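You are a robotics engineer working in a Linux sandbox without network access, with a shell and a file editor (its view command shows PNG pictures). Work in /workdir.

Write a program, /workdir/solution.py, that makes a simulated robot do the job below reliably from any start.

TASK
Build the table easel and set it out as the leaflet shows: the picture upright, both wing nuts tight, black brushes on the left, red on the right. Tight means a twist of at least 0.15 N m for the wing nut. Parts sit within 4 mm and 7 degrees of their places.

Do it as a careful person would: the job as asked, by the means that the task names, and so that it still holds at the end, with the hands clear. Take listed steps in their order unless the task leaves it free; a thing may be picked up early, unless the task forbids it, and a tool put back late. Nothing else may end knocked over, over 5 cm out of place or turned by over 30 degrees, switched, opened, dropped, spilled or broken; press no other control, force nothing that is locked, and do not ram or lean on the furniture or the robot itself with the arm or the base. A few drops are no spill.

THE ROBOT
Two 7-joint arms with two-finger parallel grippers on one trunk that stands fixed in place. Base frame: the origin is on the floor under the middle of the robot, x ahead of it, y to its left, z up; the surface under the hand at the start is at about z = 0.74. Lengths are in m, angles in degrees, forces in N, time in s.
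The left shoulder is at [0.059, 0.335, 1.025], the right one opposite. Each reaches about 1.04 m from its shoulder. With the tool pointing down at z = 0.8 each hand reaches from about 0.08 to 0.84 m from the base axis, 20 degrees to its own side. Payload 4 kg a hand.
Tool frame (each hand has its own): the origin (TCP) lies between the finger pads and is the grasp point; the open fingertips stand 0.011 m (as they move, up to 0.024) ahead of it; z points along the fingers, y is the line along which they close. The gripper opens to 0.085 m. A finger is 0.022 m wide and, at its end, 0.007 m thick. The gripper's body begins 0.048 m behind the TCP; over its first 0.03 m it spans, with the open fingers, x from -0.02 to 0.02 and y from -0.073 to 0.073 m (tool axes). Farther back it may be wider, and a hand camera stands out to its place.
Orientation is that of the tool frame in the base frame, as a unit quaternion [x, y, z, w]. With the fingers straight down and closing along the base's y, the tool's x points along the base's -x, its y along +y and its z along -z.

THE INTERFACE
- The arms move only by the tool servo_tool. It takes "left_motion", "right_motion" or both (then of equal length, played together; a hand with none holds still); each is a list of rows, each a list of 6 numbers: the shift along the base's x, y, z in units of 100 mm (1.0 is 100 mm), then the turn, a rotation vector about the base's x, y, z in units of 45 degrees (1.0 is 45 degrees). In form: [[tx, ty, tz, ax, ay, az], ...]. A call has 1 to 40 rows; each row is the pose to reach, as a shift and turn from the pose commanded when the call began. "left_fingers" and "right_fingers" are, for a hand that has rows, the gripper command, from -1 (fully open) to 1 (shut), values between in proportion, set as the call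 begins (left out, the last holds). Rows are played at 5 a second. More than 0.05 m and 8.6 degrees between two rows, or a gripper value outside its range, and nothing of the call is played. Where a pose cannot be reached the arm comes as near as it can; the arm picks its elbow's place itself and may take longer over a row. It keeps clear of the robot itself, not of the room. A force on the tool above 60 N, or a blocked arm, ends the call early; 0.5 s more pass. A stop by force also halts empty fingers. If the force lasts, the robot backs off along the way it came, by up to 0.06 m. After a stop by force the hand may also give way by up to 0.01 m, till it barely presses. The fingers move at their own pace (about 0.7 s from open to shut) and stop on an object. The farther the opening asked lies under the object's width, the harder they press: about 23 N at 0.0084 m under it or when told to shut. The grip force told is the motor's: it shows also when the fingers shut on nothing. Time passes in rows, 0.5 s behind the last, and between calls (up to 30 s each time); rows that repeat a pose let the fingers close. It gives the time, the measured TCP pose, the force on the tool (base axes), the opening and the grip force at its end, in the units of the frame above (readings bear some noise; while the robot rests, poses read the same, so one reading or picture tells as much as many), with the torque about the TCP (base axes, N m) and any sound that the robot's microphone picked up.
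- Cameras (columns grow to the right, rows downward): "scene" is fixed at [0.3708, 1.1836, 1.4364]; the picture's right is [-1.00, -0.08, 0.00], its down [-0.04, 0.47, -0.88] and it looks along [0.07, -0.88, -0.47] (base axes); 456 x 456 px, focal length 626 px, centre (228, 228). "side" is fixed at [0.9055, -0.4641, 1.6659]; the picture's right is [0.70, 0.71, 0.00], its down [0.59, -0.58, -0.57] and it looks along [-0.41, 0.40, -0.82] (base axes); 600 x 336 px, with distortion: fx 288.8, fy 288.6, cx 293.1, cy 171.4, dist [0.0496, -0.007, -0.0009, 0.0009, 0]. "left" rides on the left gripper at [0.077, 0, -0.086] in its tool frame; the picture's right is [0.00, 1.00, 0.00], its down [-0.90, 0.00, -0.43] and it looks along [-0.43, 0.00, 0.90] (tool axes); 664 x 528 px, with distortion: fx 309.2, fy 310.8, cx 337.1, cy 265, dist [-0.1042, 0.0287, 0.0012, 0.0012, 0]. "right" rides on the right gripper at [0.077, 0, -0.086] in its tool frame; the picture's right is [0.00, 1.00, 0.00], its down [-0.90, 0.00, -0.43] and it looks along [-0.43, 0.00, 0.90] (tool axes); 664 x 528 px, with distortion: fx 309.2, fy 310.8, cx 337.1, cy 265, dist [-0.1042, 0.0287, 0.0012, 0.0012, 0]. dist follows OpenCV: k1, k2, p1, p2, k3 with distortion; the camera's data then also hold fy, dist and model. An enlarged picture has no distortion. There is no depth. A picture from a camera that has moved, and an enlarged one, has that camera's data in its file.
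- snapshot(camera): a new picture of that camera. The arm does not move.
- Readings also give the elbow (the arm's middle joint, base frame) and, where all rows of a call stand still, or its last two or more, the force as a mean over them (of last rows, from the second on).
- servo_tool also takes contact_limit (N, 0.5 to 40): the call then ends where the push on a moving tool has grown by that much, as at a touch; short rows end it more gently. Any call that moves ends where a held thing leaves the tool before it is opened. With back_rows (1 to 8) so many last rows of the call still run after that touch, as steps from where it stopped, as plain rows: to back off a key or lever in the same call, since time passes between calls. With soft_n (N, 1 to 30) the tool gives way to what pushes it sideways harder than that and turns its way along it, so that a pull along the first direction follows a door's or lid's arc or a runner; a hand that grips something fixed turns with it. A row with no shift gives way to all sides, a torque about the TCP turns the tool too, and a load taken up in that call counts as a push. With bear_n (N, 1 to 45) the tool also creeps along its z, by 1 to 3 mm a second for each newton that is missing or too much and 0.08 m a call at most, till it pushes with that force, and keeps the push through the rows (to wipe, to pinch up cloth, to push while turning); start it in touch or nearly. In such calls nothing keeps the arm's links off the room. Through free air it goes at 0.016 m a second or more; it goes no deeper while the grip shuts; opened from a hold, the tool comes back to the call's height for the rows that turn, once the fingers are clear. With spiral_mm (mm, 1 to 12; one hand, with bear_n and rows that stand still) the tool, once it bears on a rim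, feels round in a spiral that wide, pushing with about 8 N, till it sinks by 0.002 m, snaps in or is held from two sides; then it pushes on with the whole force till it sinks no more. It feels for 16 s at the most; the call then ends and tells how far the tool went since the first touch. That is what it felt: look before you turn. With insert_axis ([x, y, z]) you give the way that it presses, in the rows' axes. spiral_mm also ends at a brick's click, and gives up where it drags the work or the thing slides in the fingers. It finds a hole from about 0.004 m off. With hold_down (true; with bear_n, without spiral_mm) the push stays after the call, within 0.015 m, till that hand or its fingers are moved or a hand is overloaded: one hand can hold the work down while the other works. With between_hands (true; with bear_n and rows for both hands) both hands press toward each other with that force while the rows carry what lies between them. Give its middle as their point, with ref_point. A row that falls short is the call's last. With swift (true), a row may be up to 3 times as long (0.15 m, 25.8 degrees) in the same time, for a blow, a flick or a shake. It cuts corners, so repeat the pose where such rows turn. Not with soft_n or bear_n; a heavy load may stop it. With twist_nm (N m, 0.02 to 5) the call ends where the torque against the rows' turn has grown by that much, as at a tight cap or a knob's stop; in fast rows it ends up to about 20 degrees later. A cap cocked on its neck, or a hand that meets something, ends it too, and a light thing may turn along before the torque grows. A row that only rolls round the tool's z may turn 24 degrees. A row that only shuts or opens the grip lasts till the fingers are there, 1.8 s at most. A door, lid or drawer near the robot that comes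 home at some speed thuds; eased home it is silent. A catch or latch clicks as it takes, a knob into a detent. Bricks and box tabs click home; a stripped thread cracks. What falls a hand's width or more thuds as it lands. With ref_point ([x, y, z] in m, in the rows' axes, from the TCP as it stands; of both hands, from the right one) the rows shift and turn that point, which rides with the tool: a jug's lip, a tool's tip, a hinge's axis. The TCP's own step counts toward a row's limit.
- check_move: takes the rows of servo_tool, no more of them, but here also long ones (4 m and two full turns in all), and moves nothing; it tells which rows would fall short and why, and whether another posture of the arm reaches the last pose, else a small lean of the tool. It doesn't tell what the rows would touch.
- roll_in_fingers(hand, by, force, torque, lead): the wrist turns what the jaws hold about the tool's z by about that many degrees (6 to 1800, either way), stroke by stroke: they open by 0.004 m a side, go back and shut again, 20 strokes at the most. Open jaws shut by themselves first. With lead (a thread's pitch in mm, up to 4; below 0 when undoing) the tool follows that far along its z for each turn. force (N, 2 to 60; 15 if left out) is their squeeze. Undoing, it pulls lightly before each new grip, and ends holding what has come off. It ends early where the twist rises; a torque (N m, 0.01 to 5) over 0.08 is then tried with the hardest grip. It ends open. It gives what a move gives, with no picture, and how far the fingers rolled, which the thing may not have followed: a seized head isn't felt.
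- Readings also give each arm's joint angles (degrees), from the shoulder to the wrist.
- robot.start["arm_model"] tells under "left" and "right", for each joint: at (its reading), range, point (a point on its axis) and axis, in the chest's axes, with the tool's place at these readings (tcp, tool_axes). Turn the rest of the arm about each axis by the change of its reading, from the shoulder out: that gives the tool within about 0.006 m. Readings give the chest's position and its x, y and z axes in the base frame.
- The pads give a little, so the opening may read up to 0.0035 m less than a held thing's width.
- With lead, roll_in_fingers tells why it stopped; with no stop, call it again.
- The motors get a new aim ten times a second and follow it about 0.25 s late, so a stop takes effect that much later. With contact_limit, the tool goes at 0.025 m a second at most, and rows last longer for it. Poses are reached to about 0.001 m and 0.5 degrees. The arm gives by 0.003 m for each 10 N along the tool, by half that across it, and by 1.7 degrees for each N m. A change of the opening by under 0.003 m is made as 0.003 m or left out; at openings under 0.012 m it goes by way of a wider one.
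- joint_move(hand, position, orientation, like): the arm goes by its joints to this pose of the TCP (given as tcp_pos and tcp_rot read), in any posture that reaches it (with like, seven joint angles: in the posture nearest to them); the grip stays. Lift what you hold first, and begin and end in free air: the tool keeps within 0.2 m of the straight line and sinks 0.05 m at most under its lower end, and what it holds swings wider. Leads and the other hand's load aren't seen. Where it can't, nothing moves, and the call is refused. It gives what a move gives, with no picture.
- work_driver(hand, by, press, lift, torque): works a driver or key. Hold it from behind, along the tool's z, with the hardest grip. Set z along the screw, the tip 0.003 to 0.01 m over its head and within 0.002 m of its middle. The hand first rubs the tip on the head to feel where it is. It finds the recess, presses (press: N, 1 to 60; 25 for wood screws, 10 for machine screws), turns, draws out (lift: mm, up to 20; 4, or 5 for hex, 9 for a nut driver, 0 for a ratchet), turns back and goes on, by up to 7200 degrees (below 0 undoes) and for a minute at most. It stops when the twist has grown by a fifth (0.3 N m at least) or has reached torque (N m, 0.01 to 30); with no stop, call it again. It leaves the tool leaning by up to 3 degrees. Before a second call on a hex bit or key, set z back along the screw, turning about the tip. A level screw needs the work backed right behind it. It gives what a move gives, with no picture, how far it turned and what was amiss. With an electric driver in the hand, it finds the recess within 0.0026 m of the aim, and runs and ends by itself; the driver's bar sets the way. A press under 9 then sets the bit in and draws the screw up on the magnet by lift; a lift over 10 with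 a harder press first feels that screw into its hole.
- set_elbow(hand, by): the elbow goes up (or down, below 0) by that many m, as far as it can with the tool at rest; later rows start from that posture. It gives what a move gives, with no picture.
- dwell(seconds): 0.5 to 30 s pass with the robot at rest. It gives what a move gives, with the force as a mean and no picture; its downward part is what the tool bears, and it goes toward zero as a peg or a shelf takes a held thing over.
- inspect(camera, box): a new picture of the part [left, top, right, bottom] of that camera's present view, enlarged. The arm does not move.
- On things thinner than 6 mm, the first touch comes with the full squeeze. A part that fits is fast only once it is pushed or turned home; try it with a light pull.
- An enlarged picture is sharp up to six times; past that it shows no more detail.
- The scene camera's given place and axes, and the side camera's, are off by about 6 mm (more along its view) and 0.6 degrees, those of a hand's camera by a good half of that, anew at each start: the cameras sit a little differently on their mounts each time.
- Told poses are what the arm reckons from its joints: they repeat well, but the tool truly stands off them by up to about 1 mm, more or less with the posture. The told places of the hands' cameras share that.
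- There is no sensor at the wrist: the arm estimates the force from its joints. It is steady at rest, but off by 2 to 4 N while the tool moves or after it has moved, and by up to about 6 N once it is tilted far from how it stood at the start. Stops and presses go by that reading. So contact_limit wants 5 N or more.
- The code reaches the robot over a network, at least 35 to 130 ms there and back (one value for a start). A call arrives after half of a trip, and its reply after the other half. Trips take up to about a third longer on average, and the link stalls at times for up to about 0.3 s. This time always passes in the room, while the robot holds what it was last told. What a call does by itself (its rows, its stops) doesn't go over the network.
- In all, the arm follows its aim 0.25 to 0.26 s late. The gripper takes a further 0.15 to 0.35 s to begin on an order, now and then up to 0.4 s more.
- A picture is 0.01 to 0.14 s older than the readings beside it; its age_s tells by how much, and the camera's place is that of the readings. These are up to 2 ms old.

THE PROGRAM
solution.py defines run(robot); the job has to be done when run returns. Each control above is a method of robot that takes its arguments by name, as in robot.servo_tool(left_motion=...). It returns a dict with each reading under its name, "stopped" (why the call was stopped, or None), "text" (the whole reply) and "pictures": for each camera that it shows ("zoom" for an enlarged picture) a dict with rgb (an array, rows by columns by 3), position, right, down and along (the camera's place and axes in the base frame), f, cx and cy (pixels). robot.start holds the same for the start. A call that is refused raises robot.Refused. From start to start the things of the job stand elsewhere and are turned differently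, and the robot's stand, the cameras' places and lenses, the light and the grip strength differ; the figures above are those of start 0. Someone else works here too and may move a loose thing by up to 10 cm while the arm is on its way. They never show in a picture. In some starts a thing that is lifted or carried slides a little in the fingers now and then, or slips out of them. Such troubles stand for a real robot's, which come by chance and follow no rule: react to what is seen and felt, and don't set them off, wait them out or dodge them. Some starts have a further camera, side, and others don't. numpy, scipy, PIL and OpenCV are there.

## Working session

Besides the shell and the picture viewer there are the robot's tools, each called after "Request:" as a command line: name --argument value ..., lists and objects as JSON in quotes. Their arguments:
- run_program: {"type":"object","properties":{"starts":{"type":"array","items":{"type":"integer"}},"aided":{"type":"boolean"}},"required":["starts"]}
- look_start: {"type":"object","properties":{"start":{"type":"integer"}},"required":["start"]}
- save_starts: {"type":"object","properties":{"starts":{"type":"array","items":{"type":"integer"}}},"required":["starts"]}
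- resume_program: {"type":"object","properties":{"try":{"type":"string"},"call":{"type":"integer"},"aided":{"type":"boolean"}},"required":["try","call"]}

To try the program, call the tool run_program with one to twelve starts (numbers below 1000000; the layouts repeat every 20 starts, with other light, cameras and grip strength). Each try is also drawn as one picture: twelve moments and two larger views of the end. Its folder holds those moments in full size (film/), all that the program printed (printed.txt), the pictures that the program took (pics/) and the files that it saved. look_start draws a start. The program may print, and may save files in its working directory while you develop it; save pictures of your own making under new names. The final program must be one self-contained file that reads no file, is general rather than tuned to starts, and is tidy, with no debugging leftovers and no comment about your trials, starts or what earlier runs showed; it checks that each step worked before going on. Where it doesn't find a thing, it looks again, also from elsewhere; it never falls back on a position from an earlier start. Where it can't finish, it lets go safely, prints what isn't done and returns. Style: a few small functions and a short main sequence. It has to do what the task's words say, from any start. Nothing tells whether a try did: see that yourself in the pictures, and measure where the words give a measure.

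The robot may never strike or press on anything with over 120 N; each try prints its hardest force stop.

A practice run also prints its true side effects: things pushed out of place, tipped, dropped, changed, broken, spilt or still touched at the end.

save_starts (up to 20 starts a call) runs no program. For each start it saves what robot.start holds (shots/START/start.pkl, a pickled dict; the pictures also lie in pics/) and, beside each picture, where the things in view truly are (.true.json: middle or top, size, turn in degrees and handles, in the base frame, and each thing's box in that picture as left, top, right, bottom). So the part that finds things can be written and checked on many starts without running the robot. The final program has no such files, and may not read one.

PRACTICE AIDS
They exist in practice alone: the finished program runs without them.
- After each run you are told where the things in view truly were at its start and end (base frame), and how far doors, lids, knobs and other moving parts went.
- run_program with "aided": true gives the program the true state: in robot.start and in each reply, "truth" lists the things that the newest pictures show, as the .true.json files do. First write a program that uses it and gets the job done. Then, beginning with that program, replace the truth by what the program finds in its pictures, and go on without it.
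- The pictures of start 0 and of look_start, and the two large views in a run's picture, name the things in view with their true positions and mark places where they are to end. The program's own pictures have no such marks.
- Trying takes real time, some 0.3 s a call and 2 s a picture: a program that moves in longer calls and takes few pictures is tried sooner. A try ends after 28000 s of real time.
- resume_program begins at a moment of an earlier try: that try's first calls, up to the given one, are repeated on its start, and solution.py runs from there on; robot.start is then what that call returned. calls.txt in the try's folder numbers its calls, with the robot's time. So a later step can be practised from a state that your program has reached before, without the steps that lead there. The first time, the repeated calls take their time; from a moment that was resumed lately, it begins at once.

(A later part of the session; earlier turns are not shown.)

```bash
cd /workdir; python3 -c "
import json,pickle
for s in range(20):
    d=pickle.load(open(f'shots/{s}/start.pkl','rb'))
    print('==',s,d['left_tcp_pos'],d['right_tcp_pos'],d['chest position'],list(d['pictures']), d['pictures']['left']['f'],d['pictures']['left']['rgb'].shape,d['pictures']['left'].get('dist'))
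    t=json.load(open(f'shots/{s}/pics/000_scene.true.json'))
    print('; '.join(f\"{x['name'].split()[-1]} {x['centre']} {x['yaw']:.0f}\" for x in t['things']))
"
python3 -c "
from PIL import Image
import numpy as np
for cam in ['left','right','scene']:
  for k in range(2):
    ims=[Image.open(f'/workdir/shots/{s}/pics/000_{cam}.png').convert('RGB').resize((500,400)) for s in range(10*k,10*k+10)]
    W=Image.new('RGB',(2000,1200))
    for i,im in enumerate(ims): W.paste(im,((i%4)*500,(i//4)*400))
    W.save(f'/tmp/m_{cam}{k}.png')
"
```

```text
== 0 [0.5081, 0.1906, 0.9947] [0.4179, -0.1917, 1.0881] [-0.0, -0.0001, 1.0247] ['scene', 'right', 'left', 'side'] 309.2 (528, 664, 3) [-0.1042  0.0287  0.0012  0.0012  0.    ]
base [0.531, 0.049, 0.77] -86; upright [0.656, 0.425, 0.859] -89; peg [0.484, -0.165, 0.761] -90; washer [0.48, -0.265, 0.756] -90; pot [0.358, -0.309, 0.761] 43; upright [0.657, 0.305, 0.859] -89; peg [0.484, -0.215, 0.761] -90; washer [0.48, -0.315, 0.756] -90; pot [0.731, -0.359, 0.761] 106; ledge [0.549, 0.364, 0.757] -89; block [0.604, 0.364, 0.798] -89; bar [0.484, 0.363, 0.758] -89; rail [0.421, 0.362, 0.758] -89; palette [0.541, -0.24, 0.754] -90; paintbrush [0.658, -0.165, 0.83] -90; paintbrush [0.658, -0.265, 0.83] -90
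== 1 [0.4448, 0.1169, 1.0355] [0.4321, -0.3297, 1.0611] [-0.0001, 0.0001, 1.0249] ['scene', 'right', 'left', 'side'] 309.2 (528, 664, 3) [-0.1042  0.0287  0.0012  0.0012  0.    ]
base [0.499, 0.053, 0.77] -84; upright [0.585, 0.43, 0.859] -86; peg [0.438, -0.167, 0.761] -91; washer [0.433, -0.267, 0.756] -91; pot [0.492, -0.468, 0.761] 73; upright [0.593, 0.31, 0.859] -86; peg [0.438, -0.217, 0.761] -91; washer [0.433, -0.317, 0.756] -91; pot [0.687, -0.4, 0.761] -116; ledge [0.481, 0.362, 0.757] -86; block [0.536, 0.366, 0.798] -86; bar [0.771, 0.382, 0.747] 99; rail [0.353, 0.353, 0.758] -86; palette [0.495, -0.242, 0.754] -91; paintbrush [0.612, -0.168, 0.83] -91; paintbrush [0.611, -0.268, 0.83] -91
== 2 [0.534, 0.1004, 1.022] [0.4156, -0.3497, 1.0975] [0.0001, 0.0, 1.0249] ['scene', 'right', 'left', 'side'] 309.2 (528, 664, 3) [-0.1042  0.0287  0.0012  0.0012  0.    ]
base [0.61, -0.09, 0.77] -89; upright [0.695, 0.259, 0.859] -91; peg [0.534, -0.315, 0.761] -90; washer [0.53, -0.415, 0.756] -90; pot [0.794, -0.44, 0.761] 78; upright [0.693, 0.139, 0.859] -91; peg [0.534, -0.365, 0.761] -90; washer [0.53, -0.465, 0.756] -90; pot [0.412, -0.382, 0.761] -49; ledge [0.586, 0.201, 0.757] -91; block [0.641, 0.2, 0.798] -91; bar [0.521, 0.202, 0.758] -91; rail [0.458, 0.203, 0.758] -91; palette [0.591, -0.39, 0.754] -90; paintbrush [0.708, -0.315, 0.83] -90; paintbrush [0.708, -0.415, 0.83] -90
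== 3 [0.5354, 0.0958, 1.0144] [0.4462, -0.3107, 1.0804] [-0.0001, 0.0, 1.0248] ['scene', 'right', 'left', 'side'] 309.2 (528, 664, 3) [-0.1042  0.0287  0.0012  0.0012  0.    ]
base [0.477, -0.024, 0.77] -89; upright [0.556, 0.352, 0.859] -88; peg [0.373, -0.301, 0.761] -85; washer [0.378, -0.401, 0.756] -85; pot [0.646, -0.299, 0.761] 161; upright [0.56, 0.232, 0.859] -88; peg [0.378, -0.351, 0.761] -85; washer [0.383, -0.451, 0.756] -85; pot [0.279, -0.163, 0.761] -103; ledge [0.45, 0.289, 0.757] -88; block [0.505, 0.291, 0.798] -88; bar [0.385, 0.287, 0.758] -88; rail [0.322, 0.285, 0.758] -88; palette [0.437, -0.371, 0.754] -85; paintbrush [0.547, -0.286, 0.83] -85; paintbrush [0.556, -0.385, 0.83] -85
== 4 [0.5277, 0.1295, 0.9902] [0.5017, -0.3587, 1.0536] [0.0001, 0.0, 1.0247] ['scene', 'right', 'left', 'side'] 309.2 (528, 664, 3) [-0.1042  0.0287  0.0012  0.0012  0.    ]
base [0.505, -0.09, 0.77] -90; upright [0.601, 0.254, 0.859] -92; peg [0.43, -0.335, 0.761] -89; washer [0.428, -0.435, 0.756] -89; pot [0.676, -0.208, 0.761] -85; upright [0.597, 0.134, 0.859] -92; peg [0.431, -0.385, 0.761] -89; washer [0.429, -0.485, 0.756] -89; pot [0.352, -0.19, 0.761] -117; ledge [0.491, 0.197, 0.757] -92; block [0.546, 0.195, 0.798] -92; bar [0.426, 0.199, 0.758] -92; rail [0.363, 0.2, 0.758] -92; palette [0.489, -0.409, 0.754] -89; paintbrush [0.604, -0.332, 0.83] -89; paintbrush [0.606, -0.432, 0.83] -89
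== 5 [0.3757, 0.0139, 1.0276] [0.4489, -0.307, 1.064] [-0.0001, 0.0, 1.0248] ['scene', 'right', 'left', 'side'] 309.2 (528, 664, 3) [-0.1042  0.0287  0.0012  0.0012  0.    ]
base [0.461, -0.004, 0.77] -91; upright [0.563, 0.368, 0.859] -87; peg [0.384, -0.215, 0.761] -90; washer [0.38, -0.315, 0.756] -90; pot [0.628, -0.307, 0.761] 36; upright [0.569, 0.248, 0.859] -87; peg [0.384, -0.265, 0.761] -90; washer [0.38, -0.365, 0.756] -90; pot [0.477, -0.543, 0.761] 23; ledge [0.458, 0.302, 0.757] -87; block [0.513, 0.305, 0.798] -87; bar [0.733, 0.119, 0.747] 57; rail [0.33, 0.295, 0.758] -87; palette [0.441, -0.29, 0.754] -90; paintbrush [0.558, -0.215, 0.83] -90; paintbrush [0.558, -0.315, 0.83] -90
== 6 [0.457, 0.0511, 0.9981] [0.4815, -0.4008, 1.0036] [-0.0002, 0.0, 1.0247] ['scene', 'right', 'left', 'side'] 309.2 (528, 664, 3) [-0.1042  0.0287  0.0012  0.0012  0.    ]
base [0.515, -0.038, 0.77] -82; upright [0.595, 0.343, 0.859] -90; peg [0.434, -0.265, 0.761] -90; washer [0.43, -0.365, 0.756] -90; pot [0.504, -0.518, 0.761] 138; upright [0.595, 0.223, 0.859] -90; peg [0.434, -0.315, 0.761] -90; washer [0.43, -0.415, 0.756] -90; pot [0.692, -0.445, 0.761] -175; ledge [0.487, 0.283, 0.757] -90; block [0.542, 0.283, 0.798] -90; bar [0.647, 0.289, 0.752] -95; rail [0.359, 0.284, 0.758] -90; palette [0.491, -0.34, 0.754] -90; paintbrush [0.608, -0.265, 0.83] -90; paintbrush [0.608, -0.365, 0.83] -90
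== 7 [0.5073, 0.1944, 1.0039] [0.4961, -0.222, 1.0105] [0.0, 0.0, 1.0249] ['scene', 'right', 'left', 'side'] 309.2 (528, 664, 3) [-0.1042  0.0287  0.0012  0.0012  0.    ]
base [0.487, -0.046, 0.77] -87; upright [0.608, 0.313, 0.859] -88; peg [0.437, -0.272, 0.761] -90; washer [0.433, -0.372, 0.756] -90; pot [0.782, 0.01, 0.761] 91; upright [0.613, 0.193, 0.859] -88; peg [0.437, -0.322, 0.761] -90; washer [0.432, -0.422, 0.756] -90; pot [0.659, -0.116, 0.761] 170; ledge [0.503, 0.249, 0.757] -88; block [0.558, 0.251, 0.798] -88; bar [0.438, 0.246, 0.758] -88; rail [0.375, 0.243, 0.758] -88; palette [0.494, -0.348, 0.754] -90; paintbrush [0.611, -0.274, 0.83] -90; paintbrush [0.611, -0.374, 0.83] -90
== 8 [0.5026, 0.207, 1.037] [0.5215, -0.1525, 1.0309] [0.0001, 0.0, 1.0247] ['scene', 'right', 'left', 'side'] 309.2 (528, 664, 3) [-0.1042  0.0287  0.0012  0.0012  0.    ]
base [0.465, 0.117, 0.77] -96; upright [0.537, 0.486, 0.859] -90; peg [0.384, -0.115, 0.761] -90; washer [0.38, -0.215, 0.756] -90; pot [0.282, -0.007, 0.761] -87; upright [0.537, 0.366, 0.859] -90; peg [0.384, -0.165, 0.761] -90; washer [0.38, -0.265, 0.756] -90; pot [0.301, -0.386, 0.761] 60; ledge [0.429, 0.425, 0.757] -90; block [0.484, 0.425, 0.798] -90; bar [0.364, 0.425, 0.758] -90; rail [0.301, 0.425, 0.758] -90; palette [0.441, -0.19, 0.754] -90; paintbrush [0.558, -0.115, 0.83] -90; paintbrush [0.558, -0.215, 0.83] -90
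== 9 [0.4445, 0.1178, 1.0836] [0.5061, -0.3704, 1.041] [0.0001, -0.0, 1.0247] ['scene', 'right', 'left', 'side'] 309.2 (528, 664, 3) [-0.1042  0.0287  0.0012  0.0012  0.    ]
base [0.604, 0.015, 0.77] -95; upright [0.705, 0.39, 0.859] -89; peg [0.534, -0.215, 0.761] -90; washer [0.53, -0.315, 0.756] -90; pot [0.438, -0.08, 0.761] -130; upright [0.707, 0.27, 0.859] -89; peg [0.534, -0.265, 0.761] -90; washer [0.53, -0.365, 0.756] -90; pot [0.653, -0.496, 0.761] -88; ledge [0.598, 0.328, 0.757] -89; block [0.653, 0.329, 0.798] -89; bar [0.533, 0.328, 0.758] -89; rail [0.47, 0.327, 0.758] -89; palette [0.591, -0.29, 0.754] -90; paintbrush [0.708, -0.215, 0.83] -90; paintbrush [0.708, -0.315, 0.83] -90
== 10 [0.4976, 0.2187, 0.9991] [0.5013, -0.212, 1.0258] [0.0001, -0.0001, 1.0249] ['scene', 'right', 'left', 'side'] 309.2 (528, 664, 3) [-0.1042  0.0287  0.0012  0.0012  0.    ]
base [0.531, 0.027, 0.77] -89; upright [0.631, 0.402, 0.859] -85; peg [0.483, -0.203, 0.761] -90; washer [0.479, -0.303, 0.756] -90; pot [0.377, -0.097, 0.761] -141; upright [0.641, 0.282, 0.859] -85; peg [0.483, -0.253, 0.761] -90; washer [0.479, -0.353, 0.756] -90; pot [0.744, -0.298, 0.761] 77; ledge [0.528, 0.333, 0.757] -85; block [0.583, 0.338, 0.798] -85; bar [0.464, 0.328, 0.758] -85; rail [0.401, 0.323, 0.758] -85; palette [0.54, -0.278, 0.754] -90; paintbrush [0.657, -0.204, 0.83] -90; paintbrush [0.657, -0.304, 0.83] -90
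== 11 [0.5212, 0.1545, 1.02] [0.4422, -0.3148, 1.0509] [-0.0001, 0.0002, 1.0248] ['scene', 'right', 'left', 'side'] 309.2 (528, 664, 3) [-0.1042  0.0287  0.0012  0.0012  0.    ]
base [0.489, -0.042, 0.77] -86; upright [0.597, 0.347, 0.859] -81; peg [0.409, -0.266, 0.761] -90; washer [0.406, -0.366, 0.756] -90; pot [0.666, -0.124, 0.761] -69; upright [0.615, 0.229, 0.859] -81; peg [0.41, -0.316, 0.761] -90; washer [0.406, -0.416, 0.756] -90; pot [0.723, -0.428, 0.761] 20; ledge [0.5, 0.272, 0.757] -81; block [0.554, 0.28, 0.798] -81; bar [0.436, 0.262, 0.758] -81; rail [0.373, 0.252, 0.758] -81; palette [0.467, -0.34, 0.754] -90; paintbrush [0.583, -0.265, 0.83] -90; paintbrush [0.584, -0.365, 0.83] -90
== 12 [0.3745, 0.0327, 1.0154] [0.5023, -0.3855, 1.0471] [0.0, 0.0001, 1.0248] ['scene', 'right', 'left', 'side'] 309.2 (528, 664, 3) [-0.1042  0.0287  0.0012  0.0012  0.    ]
base [0.382, -0.093, 0.77] -94; upright [0.504, 0.261, 0.859] -89; peg [0.317, -0.314, 0.761] -92; washer [0.31, -0.413, 0.756] -92; pot [0.599, -0.435, 0.761] 174; upright [0.507, 0.141, 0.859] -89; peg [0.316, -0.364, 0.761] -92; washer [0.309, -0.463, 0.756] -92; pot [0.699, -0.085, 0.761] -24; ledge [0.398, 0.198, 0.757] -89; block [0.453, 0.2, 0.798] -89; bar [0.333, 0.197, 0.758] -89; rail [0.27, 0.196, 0.758] -89; palette [0.372, -0.39, 0.754] -92; paintbrush [0.491, -0.319, 0.83] -92; paintbrush [0.488, -0.419, 0.83] -92
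== 13 [0.5435, -0.0048, 1.0667] [0.4599, -0.4259, 1.0685] [-0.0, 0.0001, 1.0248] ['scene', 'right', 'left', 'side'] 309.2 (528, 664, 3) [-0.1042  0.0287  0.0012  0.0012  0.    ]
base [0.414, -0.043, 0.77] -83; upright [0.494, 0.32, 0.859] -88; peg [0.334, -0.265, 0.761] -90; washer [0.33, -0.365, 0.756] -90; pot [0.473, -0.479, 0.761] 178; upright [0.498, 0.2, 0.859] -88; peg [0.334, -0.315, 0.761] -90; washer [0.33, -0.415, 0.756] -90; pot [0.696, -0.538, 0.761] -19; ledge [0.388, 0.257, 0.757] -88; block [0.443, 0.258, 0.798] -88; bar [0.323, 0.255, 0.758] -88; rail [0.26, 0.252, 0.758] -88; palette [0.391, -0.34, 0.754] -90; paintbrush [0.508, -0.265, 0.83] -90; paintbrush [0.508, -0.365, 0.83] -90
== 14 [0.4953, 0.2236, 0.9985] [0.4449, -0.1165, 1.0622] [-0.0, -0.0, 1.0246] ['scene', 'right', 'left', 'side'] 309.2 (528, 664, 3) [-0.1042  0.0287  0.0012  0.0012  0.    ]
base [0.471, 0.124, 0.77] -90; upright [0.557, 0.476, 0.859] -94; peg [0.384, -0.115, 0.761] -90; washer [0.38, -0.215, 0.756] -90; pot [0.297, 0.047, 0.761] -109; upright [0.548, 0.357, 0.859] -94; peg [0.384, -0.165, 0.761] -90; washer [0.38, -0.265, 0.756] -90; pot [0.557, -0.354, 0.761] 128; ledge [0.445, 0.425, 0.757] -94; block [0.5, 0.421, 0.798] -94; bar [0.38, 0.43, 0.758] -94; rail [0.317, 0.435, 0.758] -94; palette [0.441, -0.19, 0.754] -90; paintbrush [0.558, -0.115, 0.83] -90; paintbrush [0.558, -0.215, 0.83] -90
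== 15 [0.4559, 0.0602, 0.9902] [0.4825, -0.4008, 1.0527] [-0.0, -0.0002, 1.0246] ['scene', 'right', 'left', 'side'] 309.2 (528, 664, 3) [-0.1042  0.0287  0.0012  0.0012  0.    ]
base [0.397, -0.035, 0.77] -92; upright [0.48, 0.346, 0.859] -88; peg [0.334, -0.265, 0.761] -90; washer [0.33, -0.365, 0.756] -90; pot [0.582, -0.292, 0.761] 74; upright [0.484, 0.226, 0.859] -88; peg [0.334, -0.315, 0.761] -90; washer [0.33, -0.415, 0.756] -90; pot [0.219, -0.509, 0.761] 130; ledge [0.374, 0.282, 0.757] -88; block [0.429, 0.284, 0.798] -88; bar [0.309, 0.28, 0.758] -88; rail [0.246, 0.278, 0.758] -88; palette [0.391, -0.34, 0.754] -90; paintbrush [0.508, -0.265, 0.83] -90; paintbrush [0.508, -0.365, 0.83] -90
== 16 [0.3756, 0.0048, 0.9975] [0.4819, -0.5775, 1.0124] [0.0001, -0.0001, 1.0248] ['scene', 'right', 'left', 'side'] 309.2 (528, 664, 3) [-0.1042  0.0287  0.0012  0.0012  0.    ]
base [0.404, -0.036, 0.77] -83; upright [0.508, 0.32, 0.859] -90; peg [0.334, -0.265, 0.761] -90; washer [0.33, -0.365, 0.756] -90; pot [0.553, -0.504, 0.761] 86; upright [0.508, 0.2, 0.859] -90; peg [0.334, -0.315, 0.761] -90; washer [0.33, -0.415, 0.756] -90; pot [0.283, -0.361, 0.767] -100; ledge [0.4, 0.26, 0.757] -90; block [0.455, 0.26, 0.798] -90; bar [0.335, 0.26, 0.758] -90; rail [0.272, 0.26, 0.758] -90; palette [0.391, -0.34, 0.754] -90; paintbrush [0.508, -0.265, 0.83] -90; paintbrush [0.508, -0.365, 0.83] -90
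== 17 [0.4401, 0.133, 1.0585] [0.4945, -0.2254, 1.0403] [-0.0, -0.0, 1.0246] ['scene', 'right', 'left', 'side'] 309.2 (528, 664, 3) [-0.1042  0.0287  0.0012  0.0012  0.    ]
base [0.575, 0.006, 0.77] -90; upright [0.691, 0.365, 0.859] -88; peg [0.534, -0.215, 0.761] -90; washer [0.53, -0.315, 0.756] -90; pot [0.75, -0.1, 0.761] -166; upright [0.695, 0.245, 0.859] -88; peg [0.534, -0.265, 0.761] -90; washer [0.53, -0.365, 0.756] -90; pot [0.786, -0.334, 0.761] -146; ledge [0.585, 0.302, 0.757] -88; block [0.64, 0.304, 0.798] -88; bar [0.926, 0.293, 0.747] -74; rail [0.457, 0.299, 0.758] -88; palette [0.591, -0.29, 0.754] -90; paintbrush [0.708, -0.215, 0.83] -90; paintbrush [0.708, -0.315, 0.83] -90
== 18 [0.5197, 0.1588, 1.0137] [0.4357, -0.3249, 1.0654] [0.0001, 0.0001, 1.0248] ['scene', 'right', 'left', 'side'] 309.2 (528, 664, 3) [-0.1042  0.0287  0.0012  0.0012  0.    ]
base [0.566, -0.037, 0.77] -85; upright [0.646, 0.333, 0.859] -92; peg [0.458, -0.27, 0.761] -90; washer [0.453, -0.37, 0.756] -90; pot [0.77, -0.377, 0.761] -39; upright [0.643, 0.213, 0.859] -92; peg [0.457, -0.32, 0.761] -90; washer [0.453, -0.42, 0.756] -90; pot [0.719, -0.269, 0.761] 110; ledge [0.537, 0.276, 0.757] -92; block [0.592, 0.275, 0.798] -92; bar [0.472, 0.278, 0.758] -92; rail [0.409, 0.28, 0.758] -92; palette [0.514, -0.346, 0.754] -90; paintbrush [0.632, -0.271, 0.83] -90; paintbrush [0.631, -0.371, 0.83] -90
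== 19 [0.4543, 0.0704, 1.0826] [0.4582, -0.3504, 1.0363] [-0.0, 0.0, 1.0248] ['scene', 'right', 'left', 'side'] 309.2 (528, 664, 3) [-0.1042  0.0287  0.0012  0.0012  0.    ]
base [0.419, -0.047, 0.77] -84; upright [0.495, 0.335, 0.859] -86; peg [0.334, -0.265, 0.761] -90; washer [0.33, -0.365, 0.756] -90; pot [0.583, -0.424, 0.761] 115; upright [0.503, 0.216, 0.859] -86; peg [0.334, -0.315, 0.761] -90; washer [0.33, -0.415, 0.756] -90; pot [0.592, -0.272, 0.761] -24; ledge [0.391, 0.267, 0.757] -86; block [0.446, 0.272, 0.798] -86; bar [0.327, 0.263, 0.758] -86; rail [0.264, 0.258, 0.758] -86; palette [0.391, -0.34, 0.754] -90; paintbrush [0.508, -0.265, 0.83] -90; paintbrush [0.508, -0.365, 0.83] -90
```

View /tmp/m_right0.png

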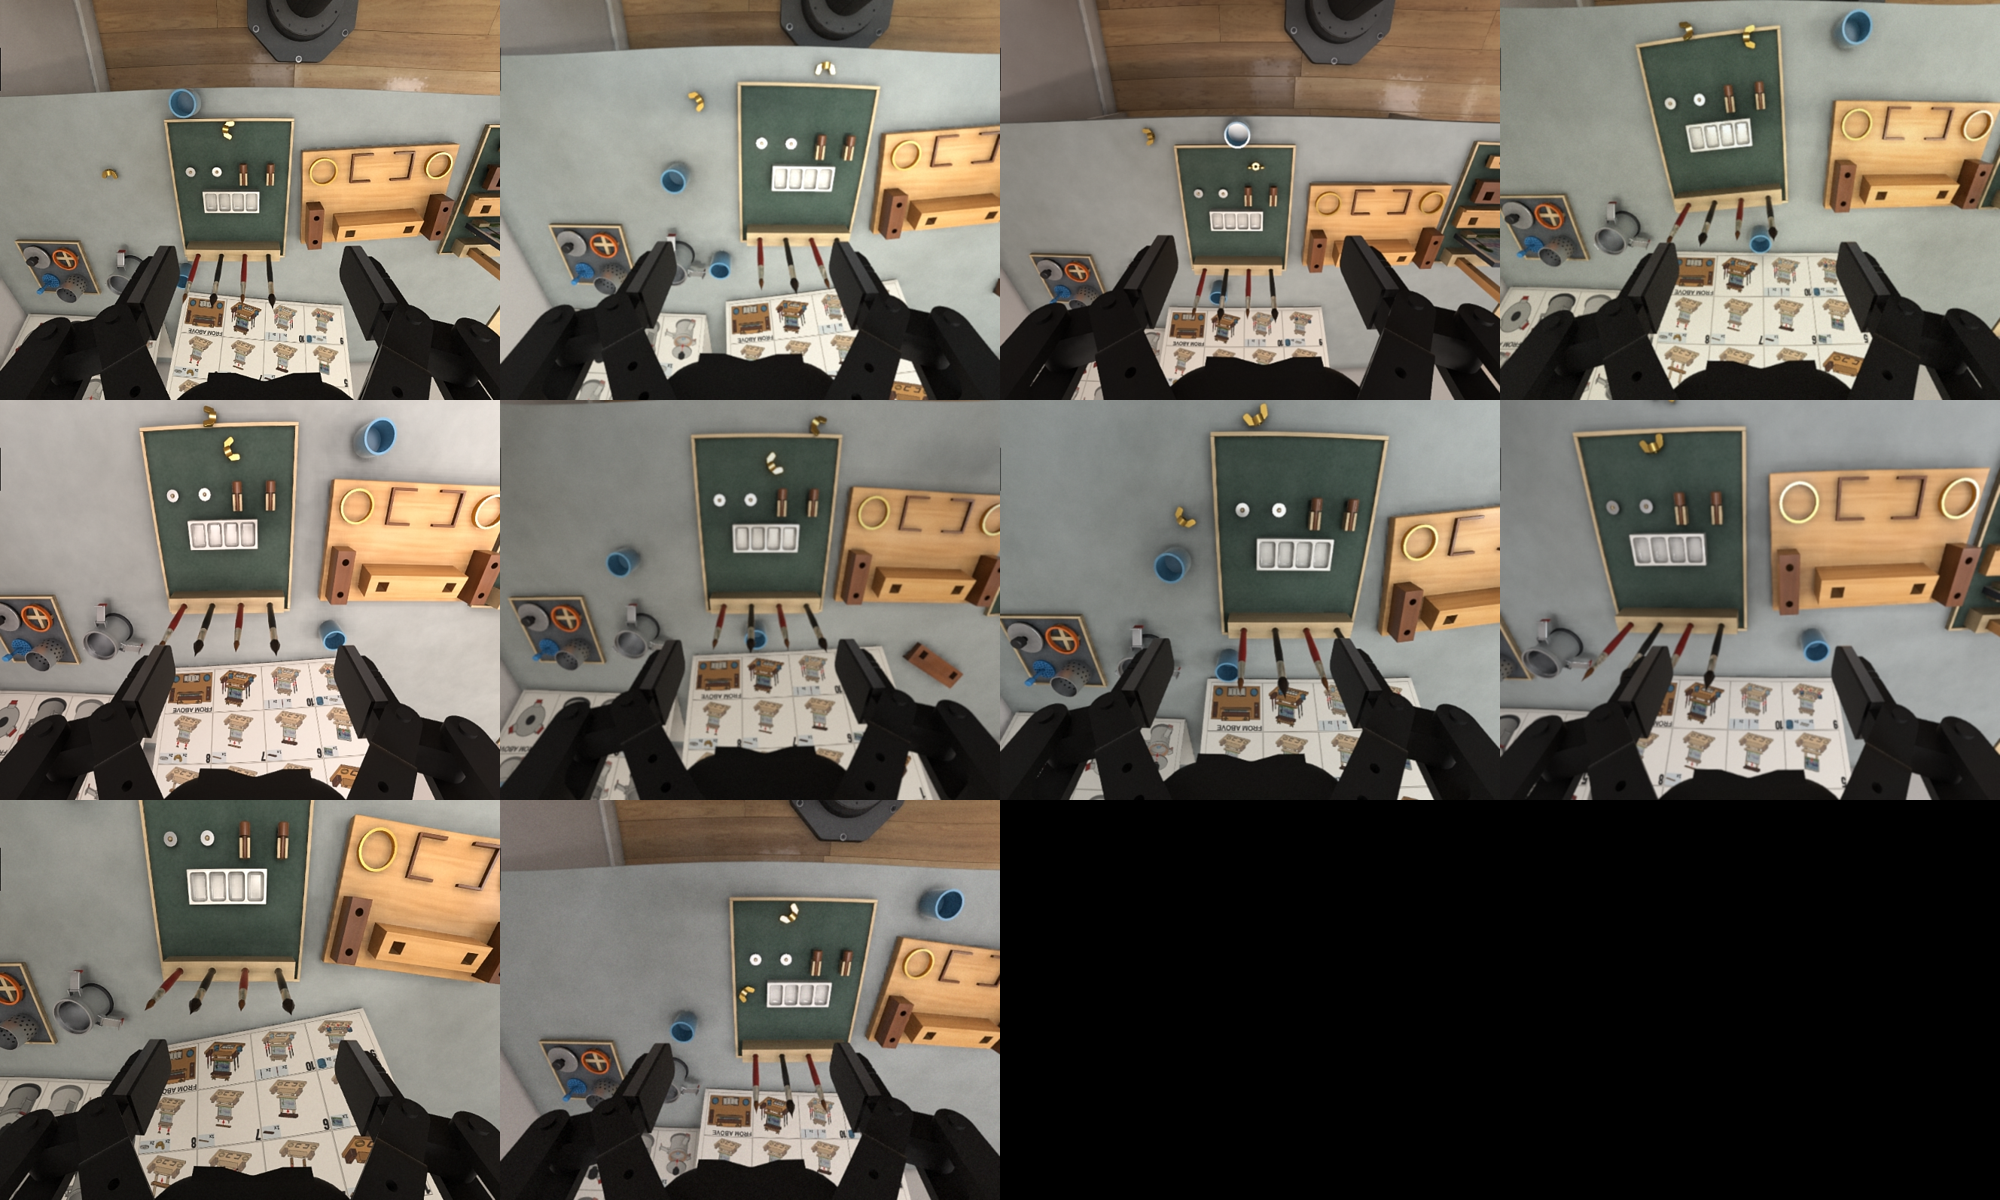

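View /tmp/m_left0.png

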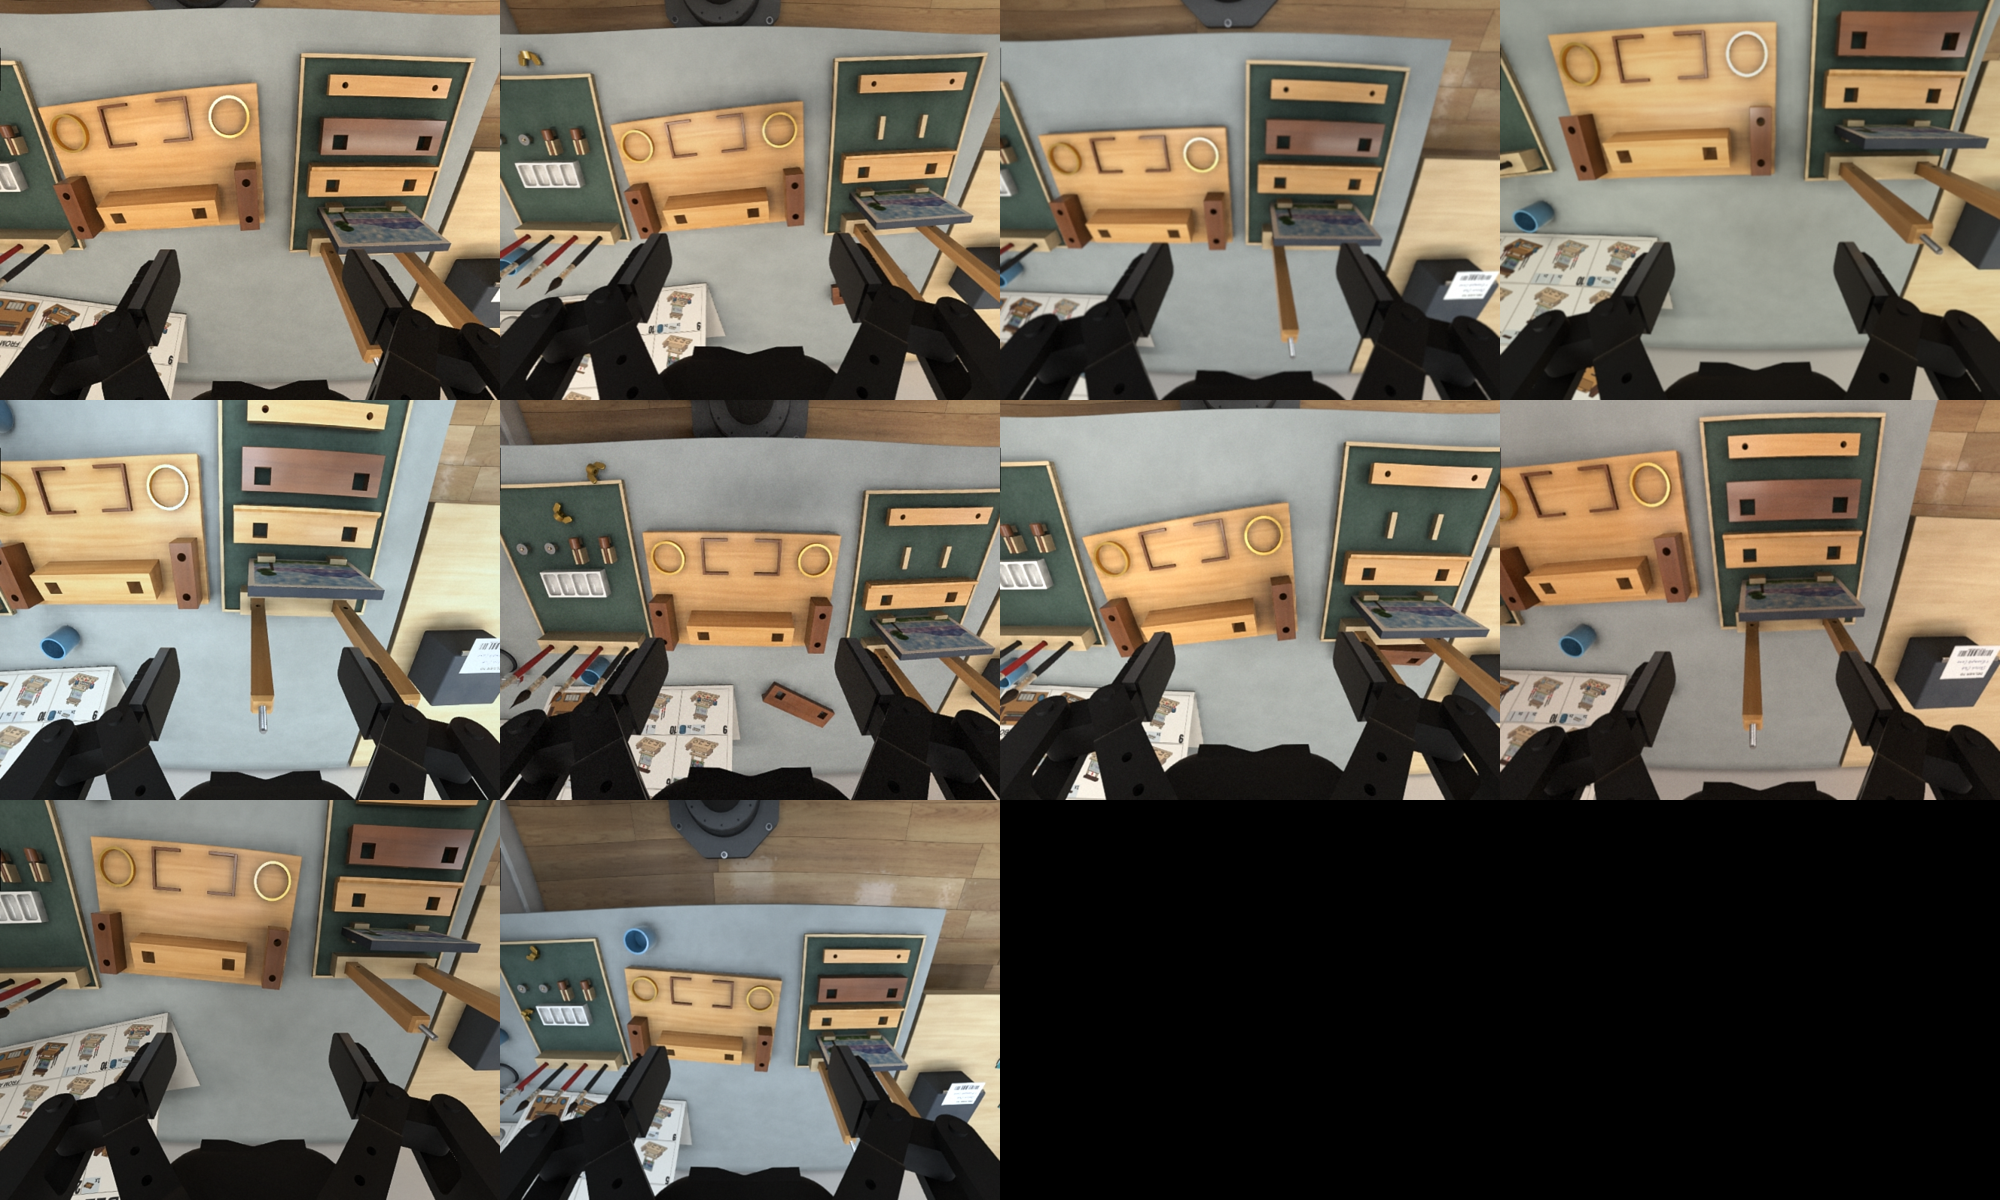

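View /tmp/m_right1.png

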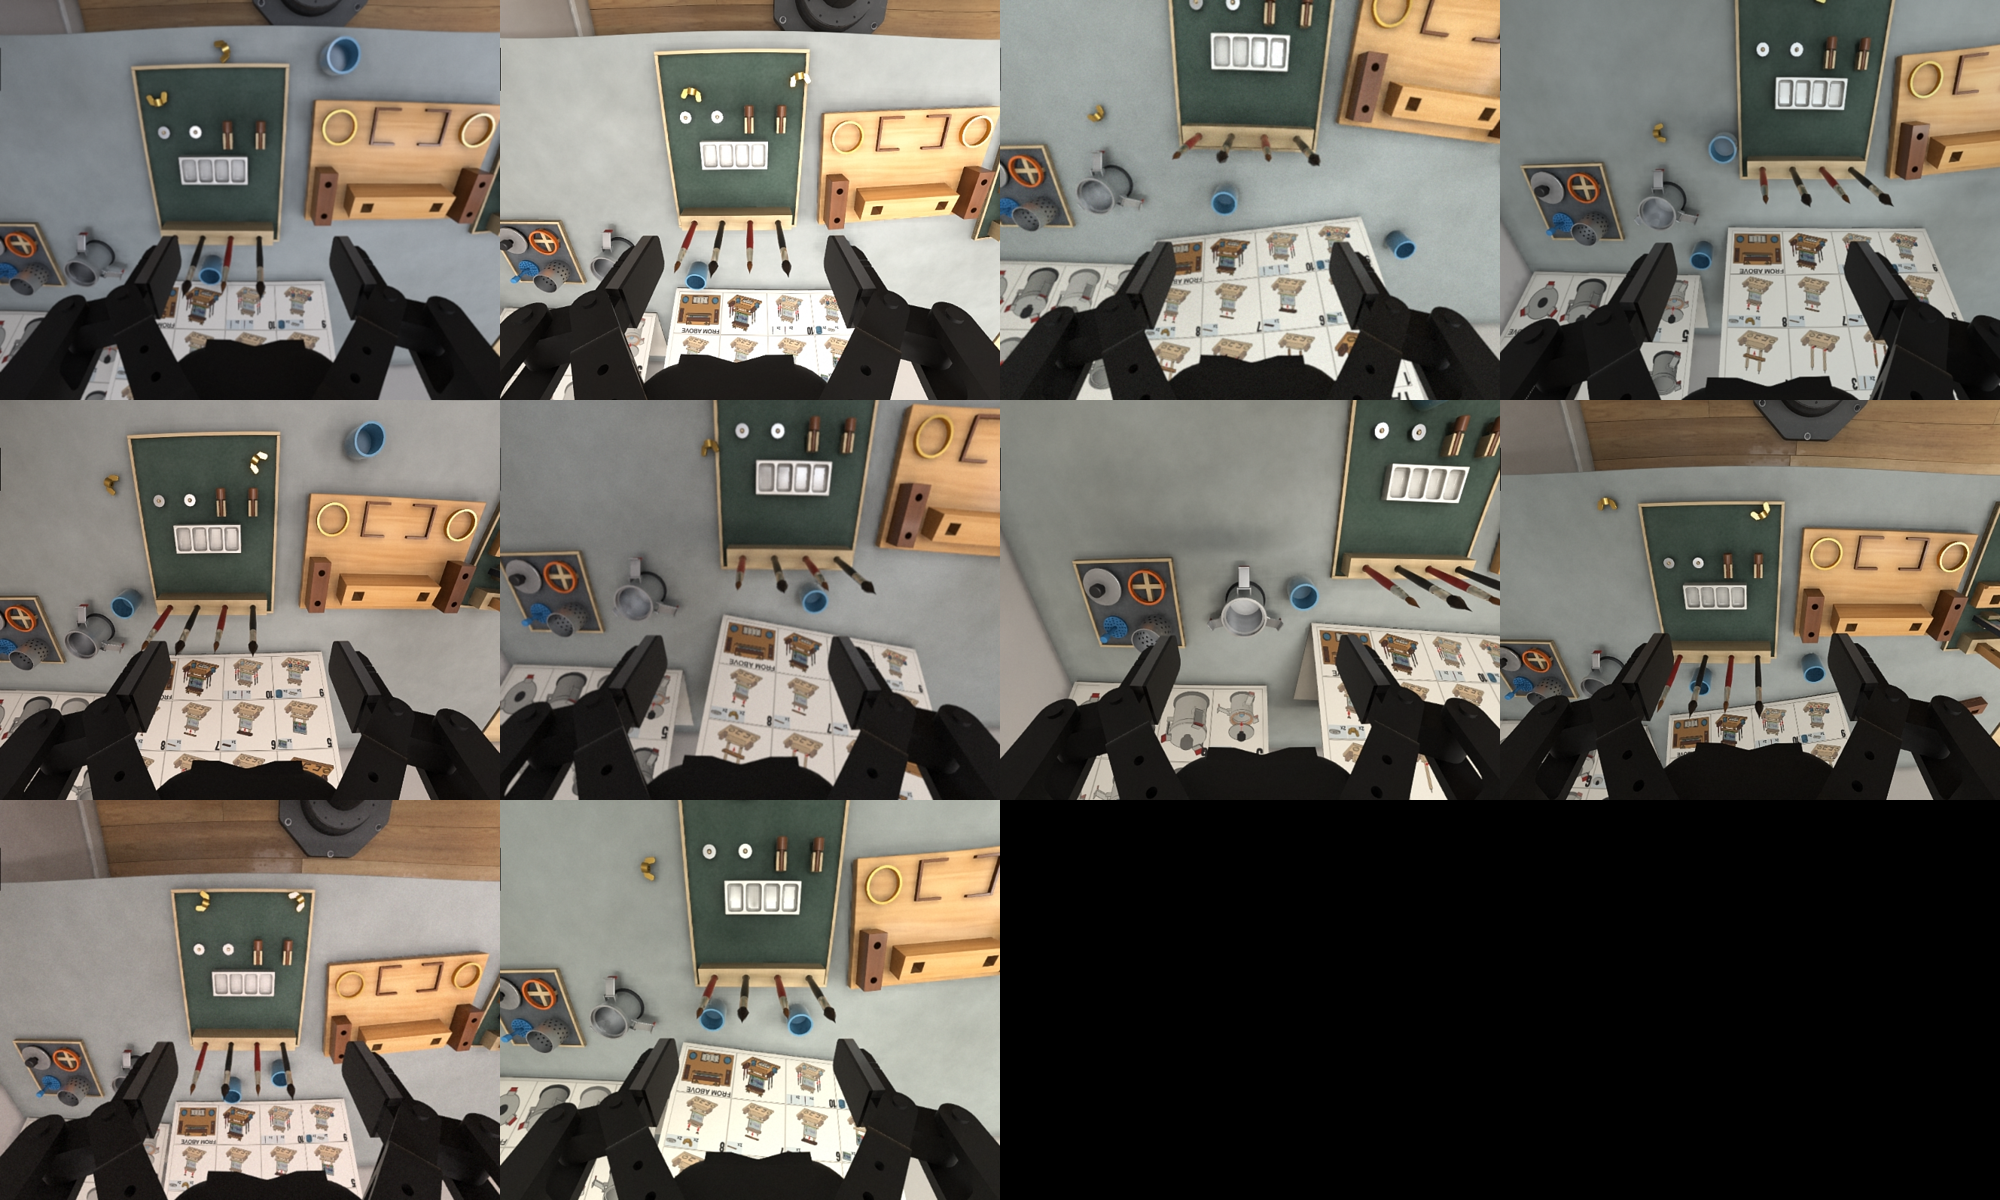

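```bash
mkdir -p /workdir/dev; cd /workdir; cat > dev/lib0.py <<'EOF'
import numpy as np, cv2, pickle
from scipy.spatial.transform import Rotation as Rot

DOWN = np.diag([-1.0, 1.0, -1.0])
def rz(a): return Rot.from_euler('z', a, degrees=True).as_matrix()
def ry(a): return Rot.from_euler('y', a, degrees=True).as_matrix()
def rx(a): return Rot.from_euler('x', a, degrees=True).as_matrix()

class Arm:
    def __init__(s, robot, side):
        s.robot, s.side = robot, side
        s.read(robot.start)
    def read(s, r):
        s.last = r
        s.p = np.array(r[s.side + '_tcp_pos'], float)
        s.R = Rot.from_quat(r[s.side + '_tcp_rot']).as_matrix()
        s.f = np.array(r[s.side + '_ft_force']); s.opening = r[s.side + '_opening']
    def go(s, p=None, R=None, step=0.04, turn=7.5, grip=None, **kw):
        p = s.p if p is None else np.array(p, float); R = s.R if R is None else R
        d = p - s.p; w = Rot.from_matrix(R @ s.R.T).as_rotvec(degrees=True)
        n = int(max(1, np.ceil(np.linalg.norm(d) / step), np.ceil(np.linalg.norm(w) / turn)))
        n = min(n, 40)
        rows = [list(np.r_[d * 10, w / 45] * (i + 1) / n) for i in range(n)]
        a = {s.side + '_motion': rows}
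        if grip is not None: a[s.side + '_fingers'] = grip
        r = s.robot.servo_tool(**a, **kw); s.read(r)
        if r['stopped']: print('STOP', r['stopped'])
        return r
def save(name, pic):
    cv2.imwrite(name + '.png', np.ascontiguousarray(pic['rgb'][:, :, ::-1]))
    pickle.dump(pic, open(name + '.pkl', 'wb'))
EOF
cat dev/lib0.py > solution.py; cat >> solution.py <<'EOF'
def run(robot):
    R = Arm(robot, 'right'); L = Arm(robot, 'left')
    r = R.go([0.62, -0.17, 1.17], ry(-5) @ DOWN)
    print(r['text']); print(r.keys(), r['pictures'].keys())
    r = robot.snapshot(camera='right'); print(r['text']); print(r.keys())
    r = R.go([0.68, -0.17, 1.12], ry(-50) @ DOWN)
    r = robot.snapshot(camera='right')
    for box in ([130,0,530,300],[150,20,340,170],[320,20,510,170],[150,150,340,300],[320,150,510,300]):
        r = robot.inspect(camera='right', box=box)
    print(r['text'], {k:(v if k!='rgb' else v.shape) for k,v in r['pictures']['zoom'].items()})
EOF
```

```text
(no output)
```

Request:
run_program --starts '[0]'

```text
start 0: the program ran to its end; ended at 5 s after 9 calls; force stops 0; side effects: none; picture: runs/002_start0/film.png
truly, at the start (base frame, m): easel base middle [0.531, 0.049, 0.77], turned -86.0 degrees; easel upright middle [0.656, 0.425, 0.859], turned -89.0 degrees; ledge peg middle [0.484, -0.165, 0.761], turned -90.0 degrees; steel washer middle [0.48, -0.265, 0.756], turned -90.0 degrees; blue water pot middle [0.358, -0.309, 0.761], turned 43.0 degrees; easel upright middle [0.657, 0.305, 0.859], turned -89.0 degrees; ledge peg middle [0.484, -0.215, 0.761], turned -90.0 degrees; steel washer middle [0.48, -0.315, 0.756], turned -90.0 degrees; blue water pot middle [0.731, -0.359, 0.761], turned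 106.0 degrees; easel ledge middle [0.549, 0.364, 0.757], turned -89.0 degrees; painted landscape block middle [0.604, 0.364, 0.798], turned -89.0 degrees; easel clamp bar middle [0.484, 0.363, 0.758], turned -89.0 degrees; easel head rail middle [0.421, 0.362, 0.758], turned -89.0 degrees; four well china palette middle [0.541, -0.24, 0.754], turned -90.0 degrees; black mop paintbrush middle [0.658, -0.165, 0.83], turned -90.0 degrees; black mop paintbrush middle [0.658, -0.265, 0.83], turned -90.0 degrees
truly, at the end (base frame, m): easel base middle [0.531, 0.049, 0.77], turned -86.0 degrees; easel upright middle [0.656, 0.425, 0.859], turned -89.0 degrees; ledge peg middle [0.484, -0.165, 0.761], turned -90.0 degrees; steel washer middle [0.48, -0.265, 0.756], turned -90.0 degrees; blue water pot middle [0.358, -0.309, 0.761], turned 43.0 degrees; easel upright middle [0.657, 0.305, 0.859], turned -89.0 degrees; ledge peg middle [0.484, -0.215, 0.761], turned -90.0 degrees; steel washer middle [0.48, -0.315, 0.756], turned -90.0 degrees; blue water pot middle [0.731, -0.359, 0.761], turned 106.0 degrees; easel ledge middle [0.549, 0.364, 0.757], turned -89.0 degrees; painted landscape block middle [0.604, 0.364, 0.798], turned -89.0 degrees; easel clamp bar middle [0.484, 0.363, 0.758], turned -89.0 degrees; easel head rail middle [0.421, 0.362, 0.758], turned -89.0 degrees; four well china palette middle [0.541, -0.24, 0.754], turned -90.0 degrees; black mop paintbrush middle [0.658, -0.165, 0.83], turned -90.0 degrees; black mop paintbrush middle [0.658, -0.265, 0.83], turned -90.0 degrees
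time: 1.9
left_tcp_pos: [0.508, 0.1906, 0.9948]
left_tcp_rot: [0.0, 1.0, 0.001, 0.0]
left_ft_force: [0.8, -1.4, -0.3]
left_ft_torque: [0.24, 0.04, 0.02]
left_opening: 0.0853
left_gripper_force: 0.1
left_joint angles: [-7.4, 29.5, -39.4, 84.1, 19.1, 73.2, 146.2]
left_elbow: [0.2609, 0.363, 1.3929]
right_tcp_pos: [0.6199, -0.1701, 1.1702]
right_tcp_rot: [0.0, 0.999, -0.002, 0.042]
right_ft_force: [0.3, 0.6, 0.2]
right_ft_torque: [-0.04, -0.19, -0.01]
right_opening: 0.0853
right_gripper_force: 0.1
right_joint angles: [9.0, 43.5, -38.7, 23.1, 31.3, 112.8, 156.0]
right_elbow: [0.345, -0.292, 1.3331]
right joints allow a turn about the tool's z of: [340.0, -20.0]
chest position: [-0.0001, -0.0001, 1.0247]
chest axes: [[1.0, 0.0, 0.0001], [0.0, 1.0, 0.0], [-0.0001, 0.0, 1.0]]
dict_keys(['stopped', 'text', 'time', 'left_tcp_pos', 'left_tcp_rot', 'left_ft_force', 'left_ft_torque', 'left_opening', 'left_gripper_force', 'left_joint angles', 'left_elbow', 'right_tcp_pos', 'right_tcp_rot', 'right_ft_force', 'right_ft_torque', 'right_opening', 'right_gripper_force', 'right_joint angles', 'right_elbow', "right joints allow a turn about the tool's z of", 'chest position', 'chest axes', 'pictures']) dict_keys([])
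taken
dict_keys(['stopped', 'text', 'taken', 'pictures'])
3.35 times; it has an f, cx and cy of its own {'position': array([ 0.5649, -0.1695,  1.1164]), 'right': array([-0.0033,  1.    ,  0.0027]), 'down': array([ 0.2507, -0.0017,  0.9681]), 'along': array([ 0.9681,  0.0038, -0.2507]), 'f': 1036.5, 'cx': 58.2, 'cy': 402.7, 'age_s': 0.017, 'rgb': (524, 664, 3)}
```

```bash
cd /workdir; ls runs/002_start0 runs/002_start0/*/; cat runs/002_start0/calls.txt; cat > dev/mont.py <<'EOF'
import sys,cv2,numpy as np
# mont.py out cols width rot files...
out,cols,w,rot=sys.argv[1],int(sys.argv[2]),int(sys.argv[3]),int(sys.argv[4])
ims=[]
for f in sys.argv[5:]:
    im=cv2.imread(f)
    if rot: im=im[::-1,::-1]
    im=cv2.resize(im,(w,int(im.shape[0]*w/im.shape[1])),interpolation=cv2.INTER_AREA if w<im.shape[1] else cv2.INTER_CUBIC)
    cv2.putText(im,f.split('/')[-1][:-4],(4,14),0,0.45,(0,255,255),1)
    ims.append(im)
h=max(i.shape[0] for i in ims); rows=(len(ims)+cols-1)//cols
M=np.zeros((rows*h,cols*w,3),np.uint8)
for i,im in enumerate(ims): M[(i//cols)*h:(i//cols)*h+im.shape[0],(i%cols)*w:(i%cols+1)*w]=im
cv2.imwrite(out,M)
EOF
python3 dev/mont.py /tmp/a.png 2 664 1 runs/002_start0/pics/00[1-9]*.png
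```

```text
runs/002_start0:
calls.txt
film
film.png
pics
printed.txt
solution.py

runs/002_start0/film/:
00_0s.png
01_0s.png
02_0s.png
03_0s.png
04_0s.png
05_0s.png
06_5s.png
07_5s.png
08_5s.png
09_5s.png
10_5s.png
11_5s.png

runs/002_start0/pics/:
000_left.json
000_left.png
000_right.json
000_right.png
000_scene.json
000_scene.png
000_side.json
000_side.png
002_right.json
002_right.png
004_right.json
004_right.png
005_zoom.json
005_zoom.png
006_zoom.json
006_zoom.png
007_zoom.json
007_zoom.png
008_zoom.json
008_zoom.png
009_zoom.json
009_zoom.png
1 1.9 s servo_tool
2 2.0 s snapshot
3 4.2 s servo_tool
4 4.2 s snapshot
5 4.3 s inspect
6 4.4 s inspect
7 4.5 s inspect
8 4.6 s inspect
9 4.7 s inspect
```

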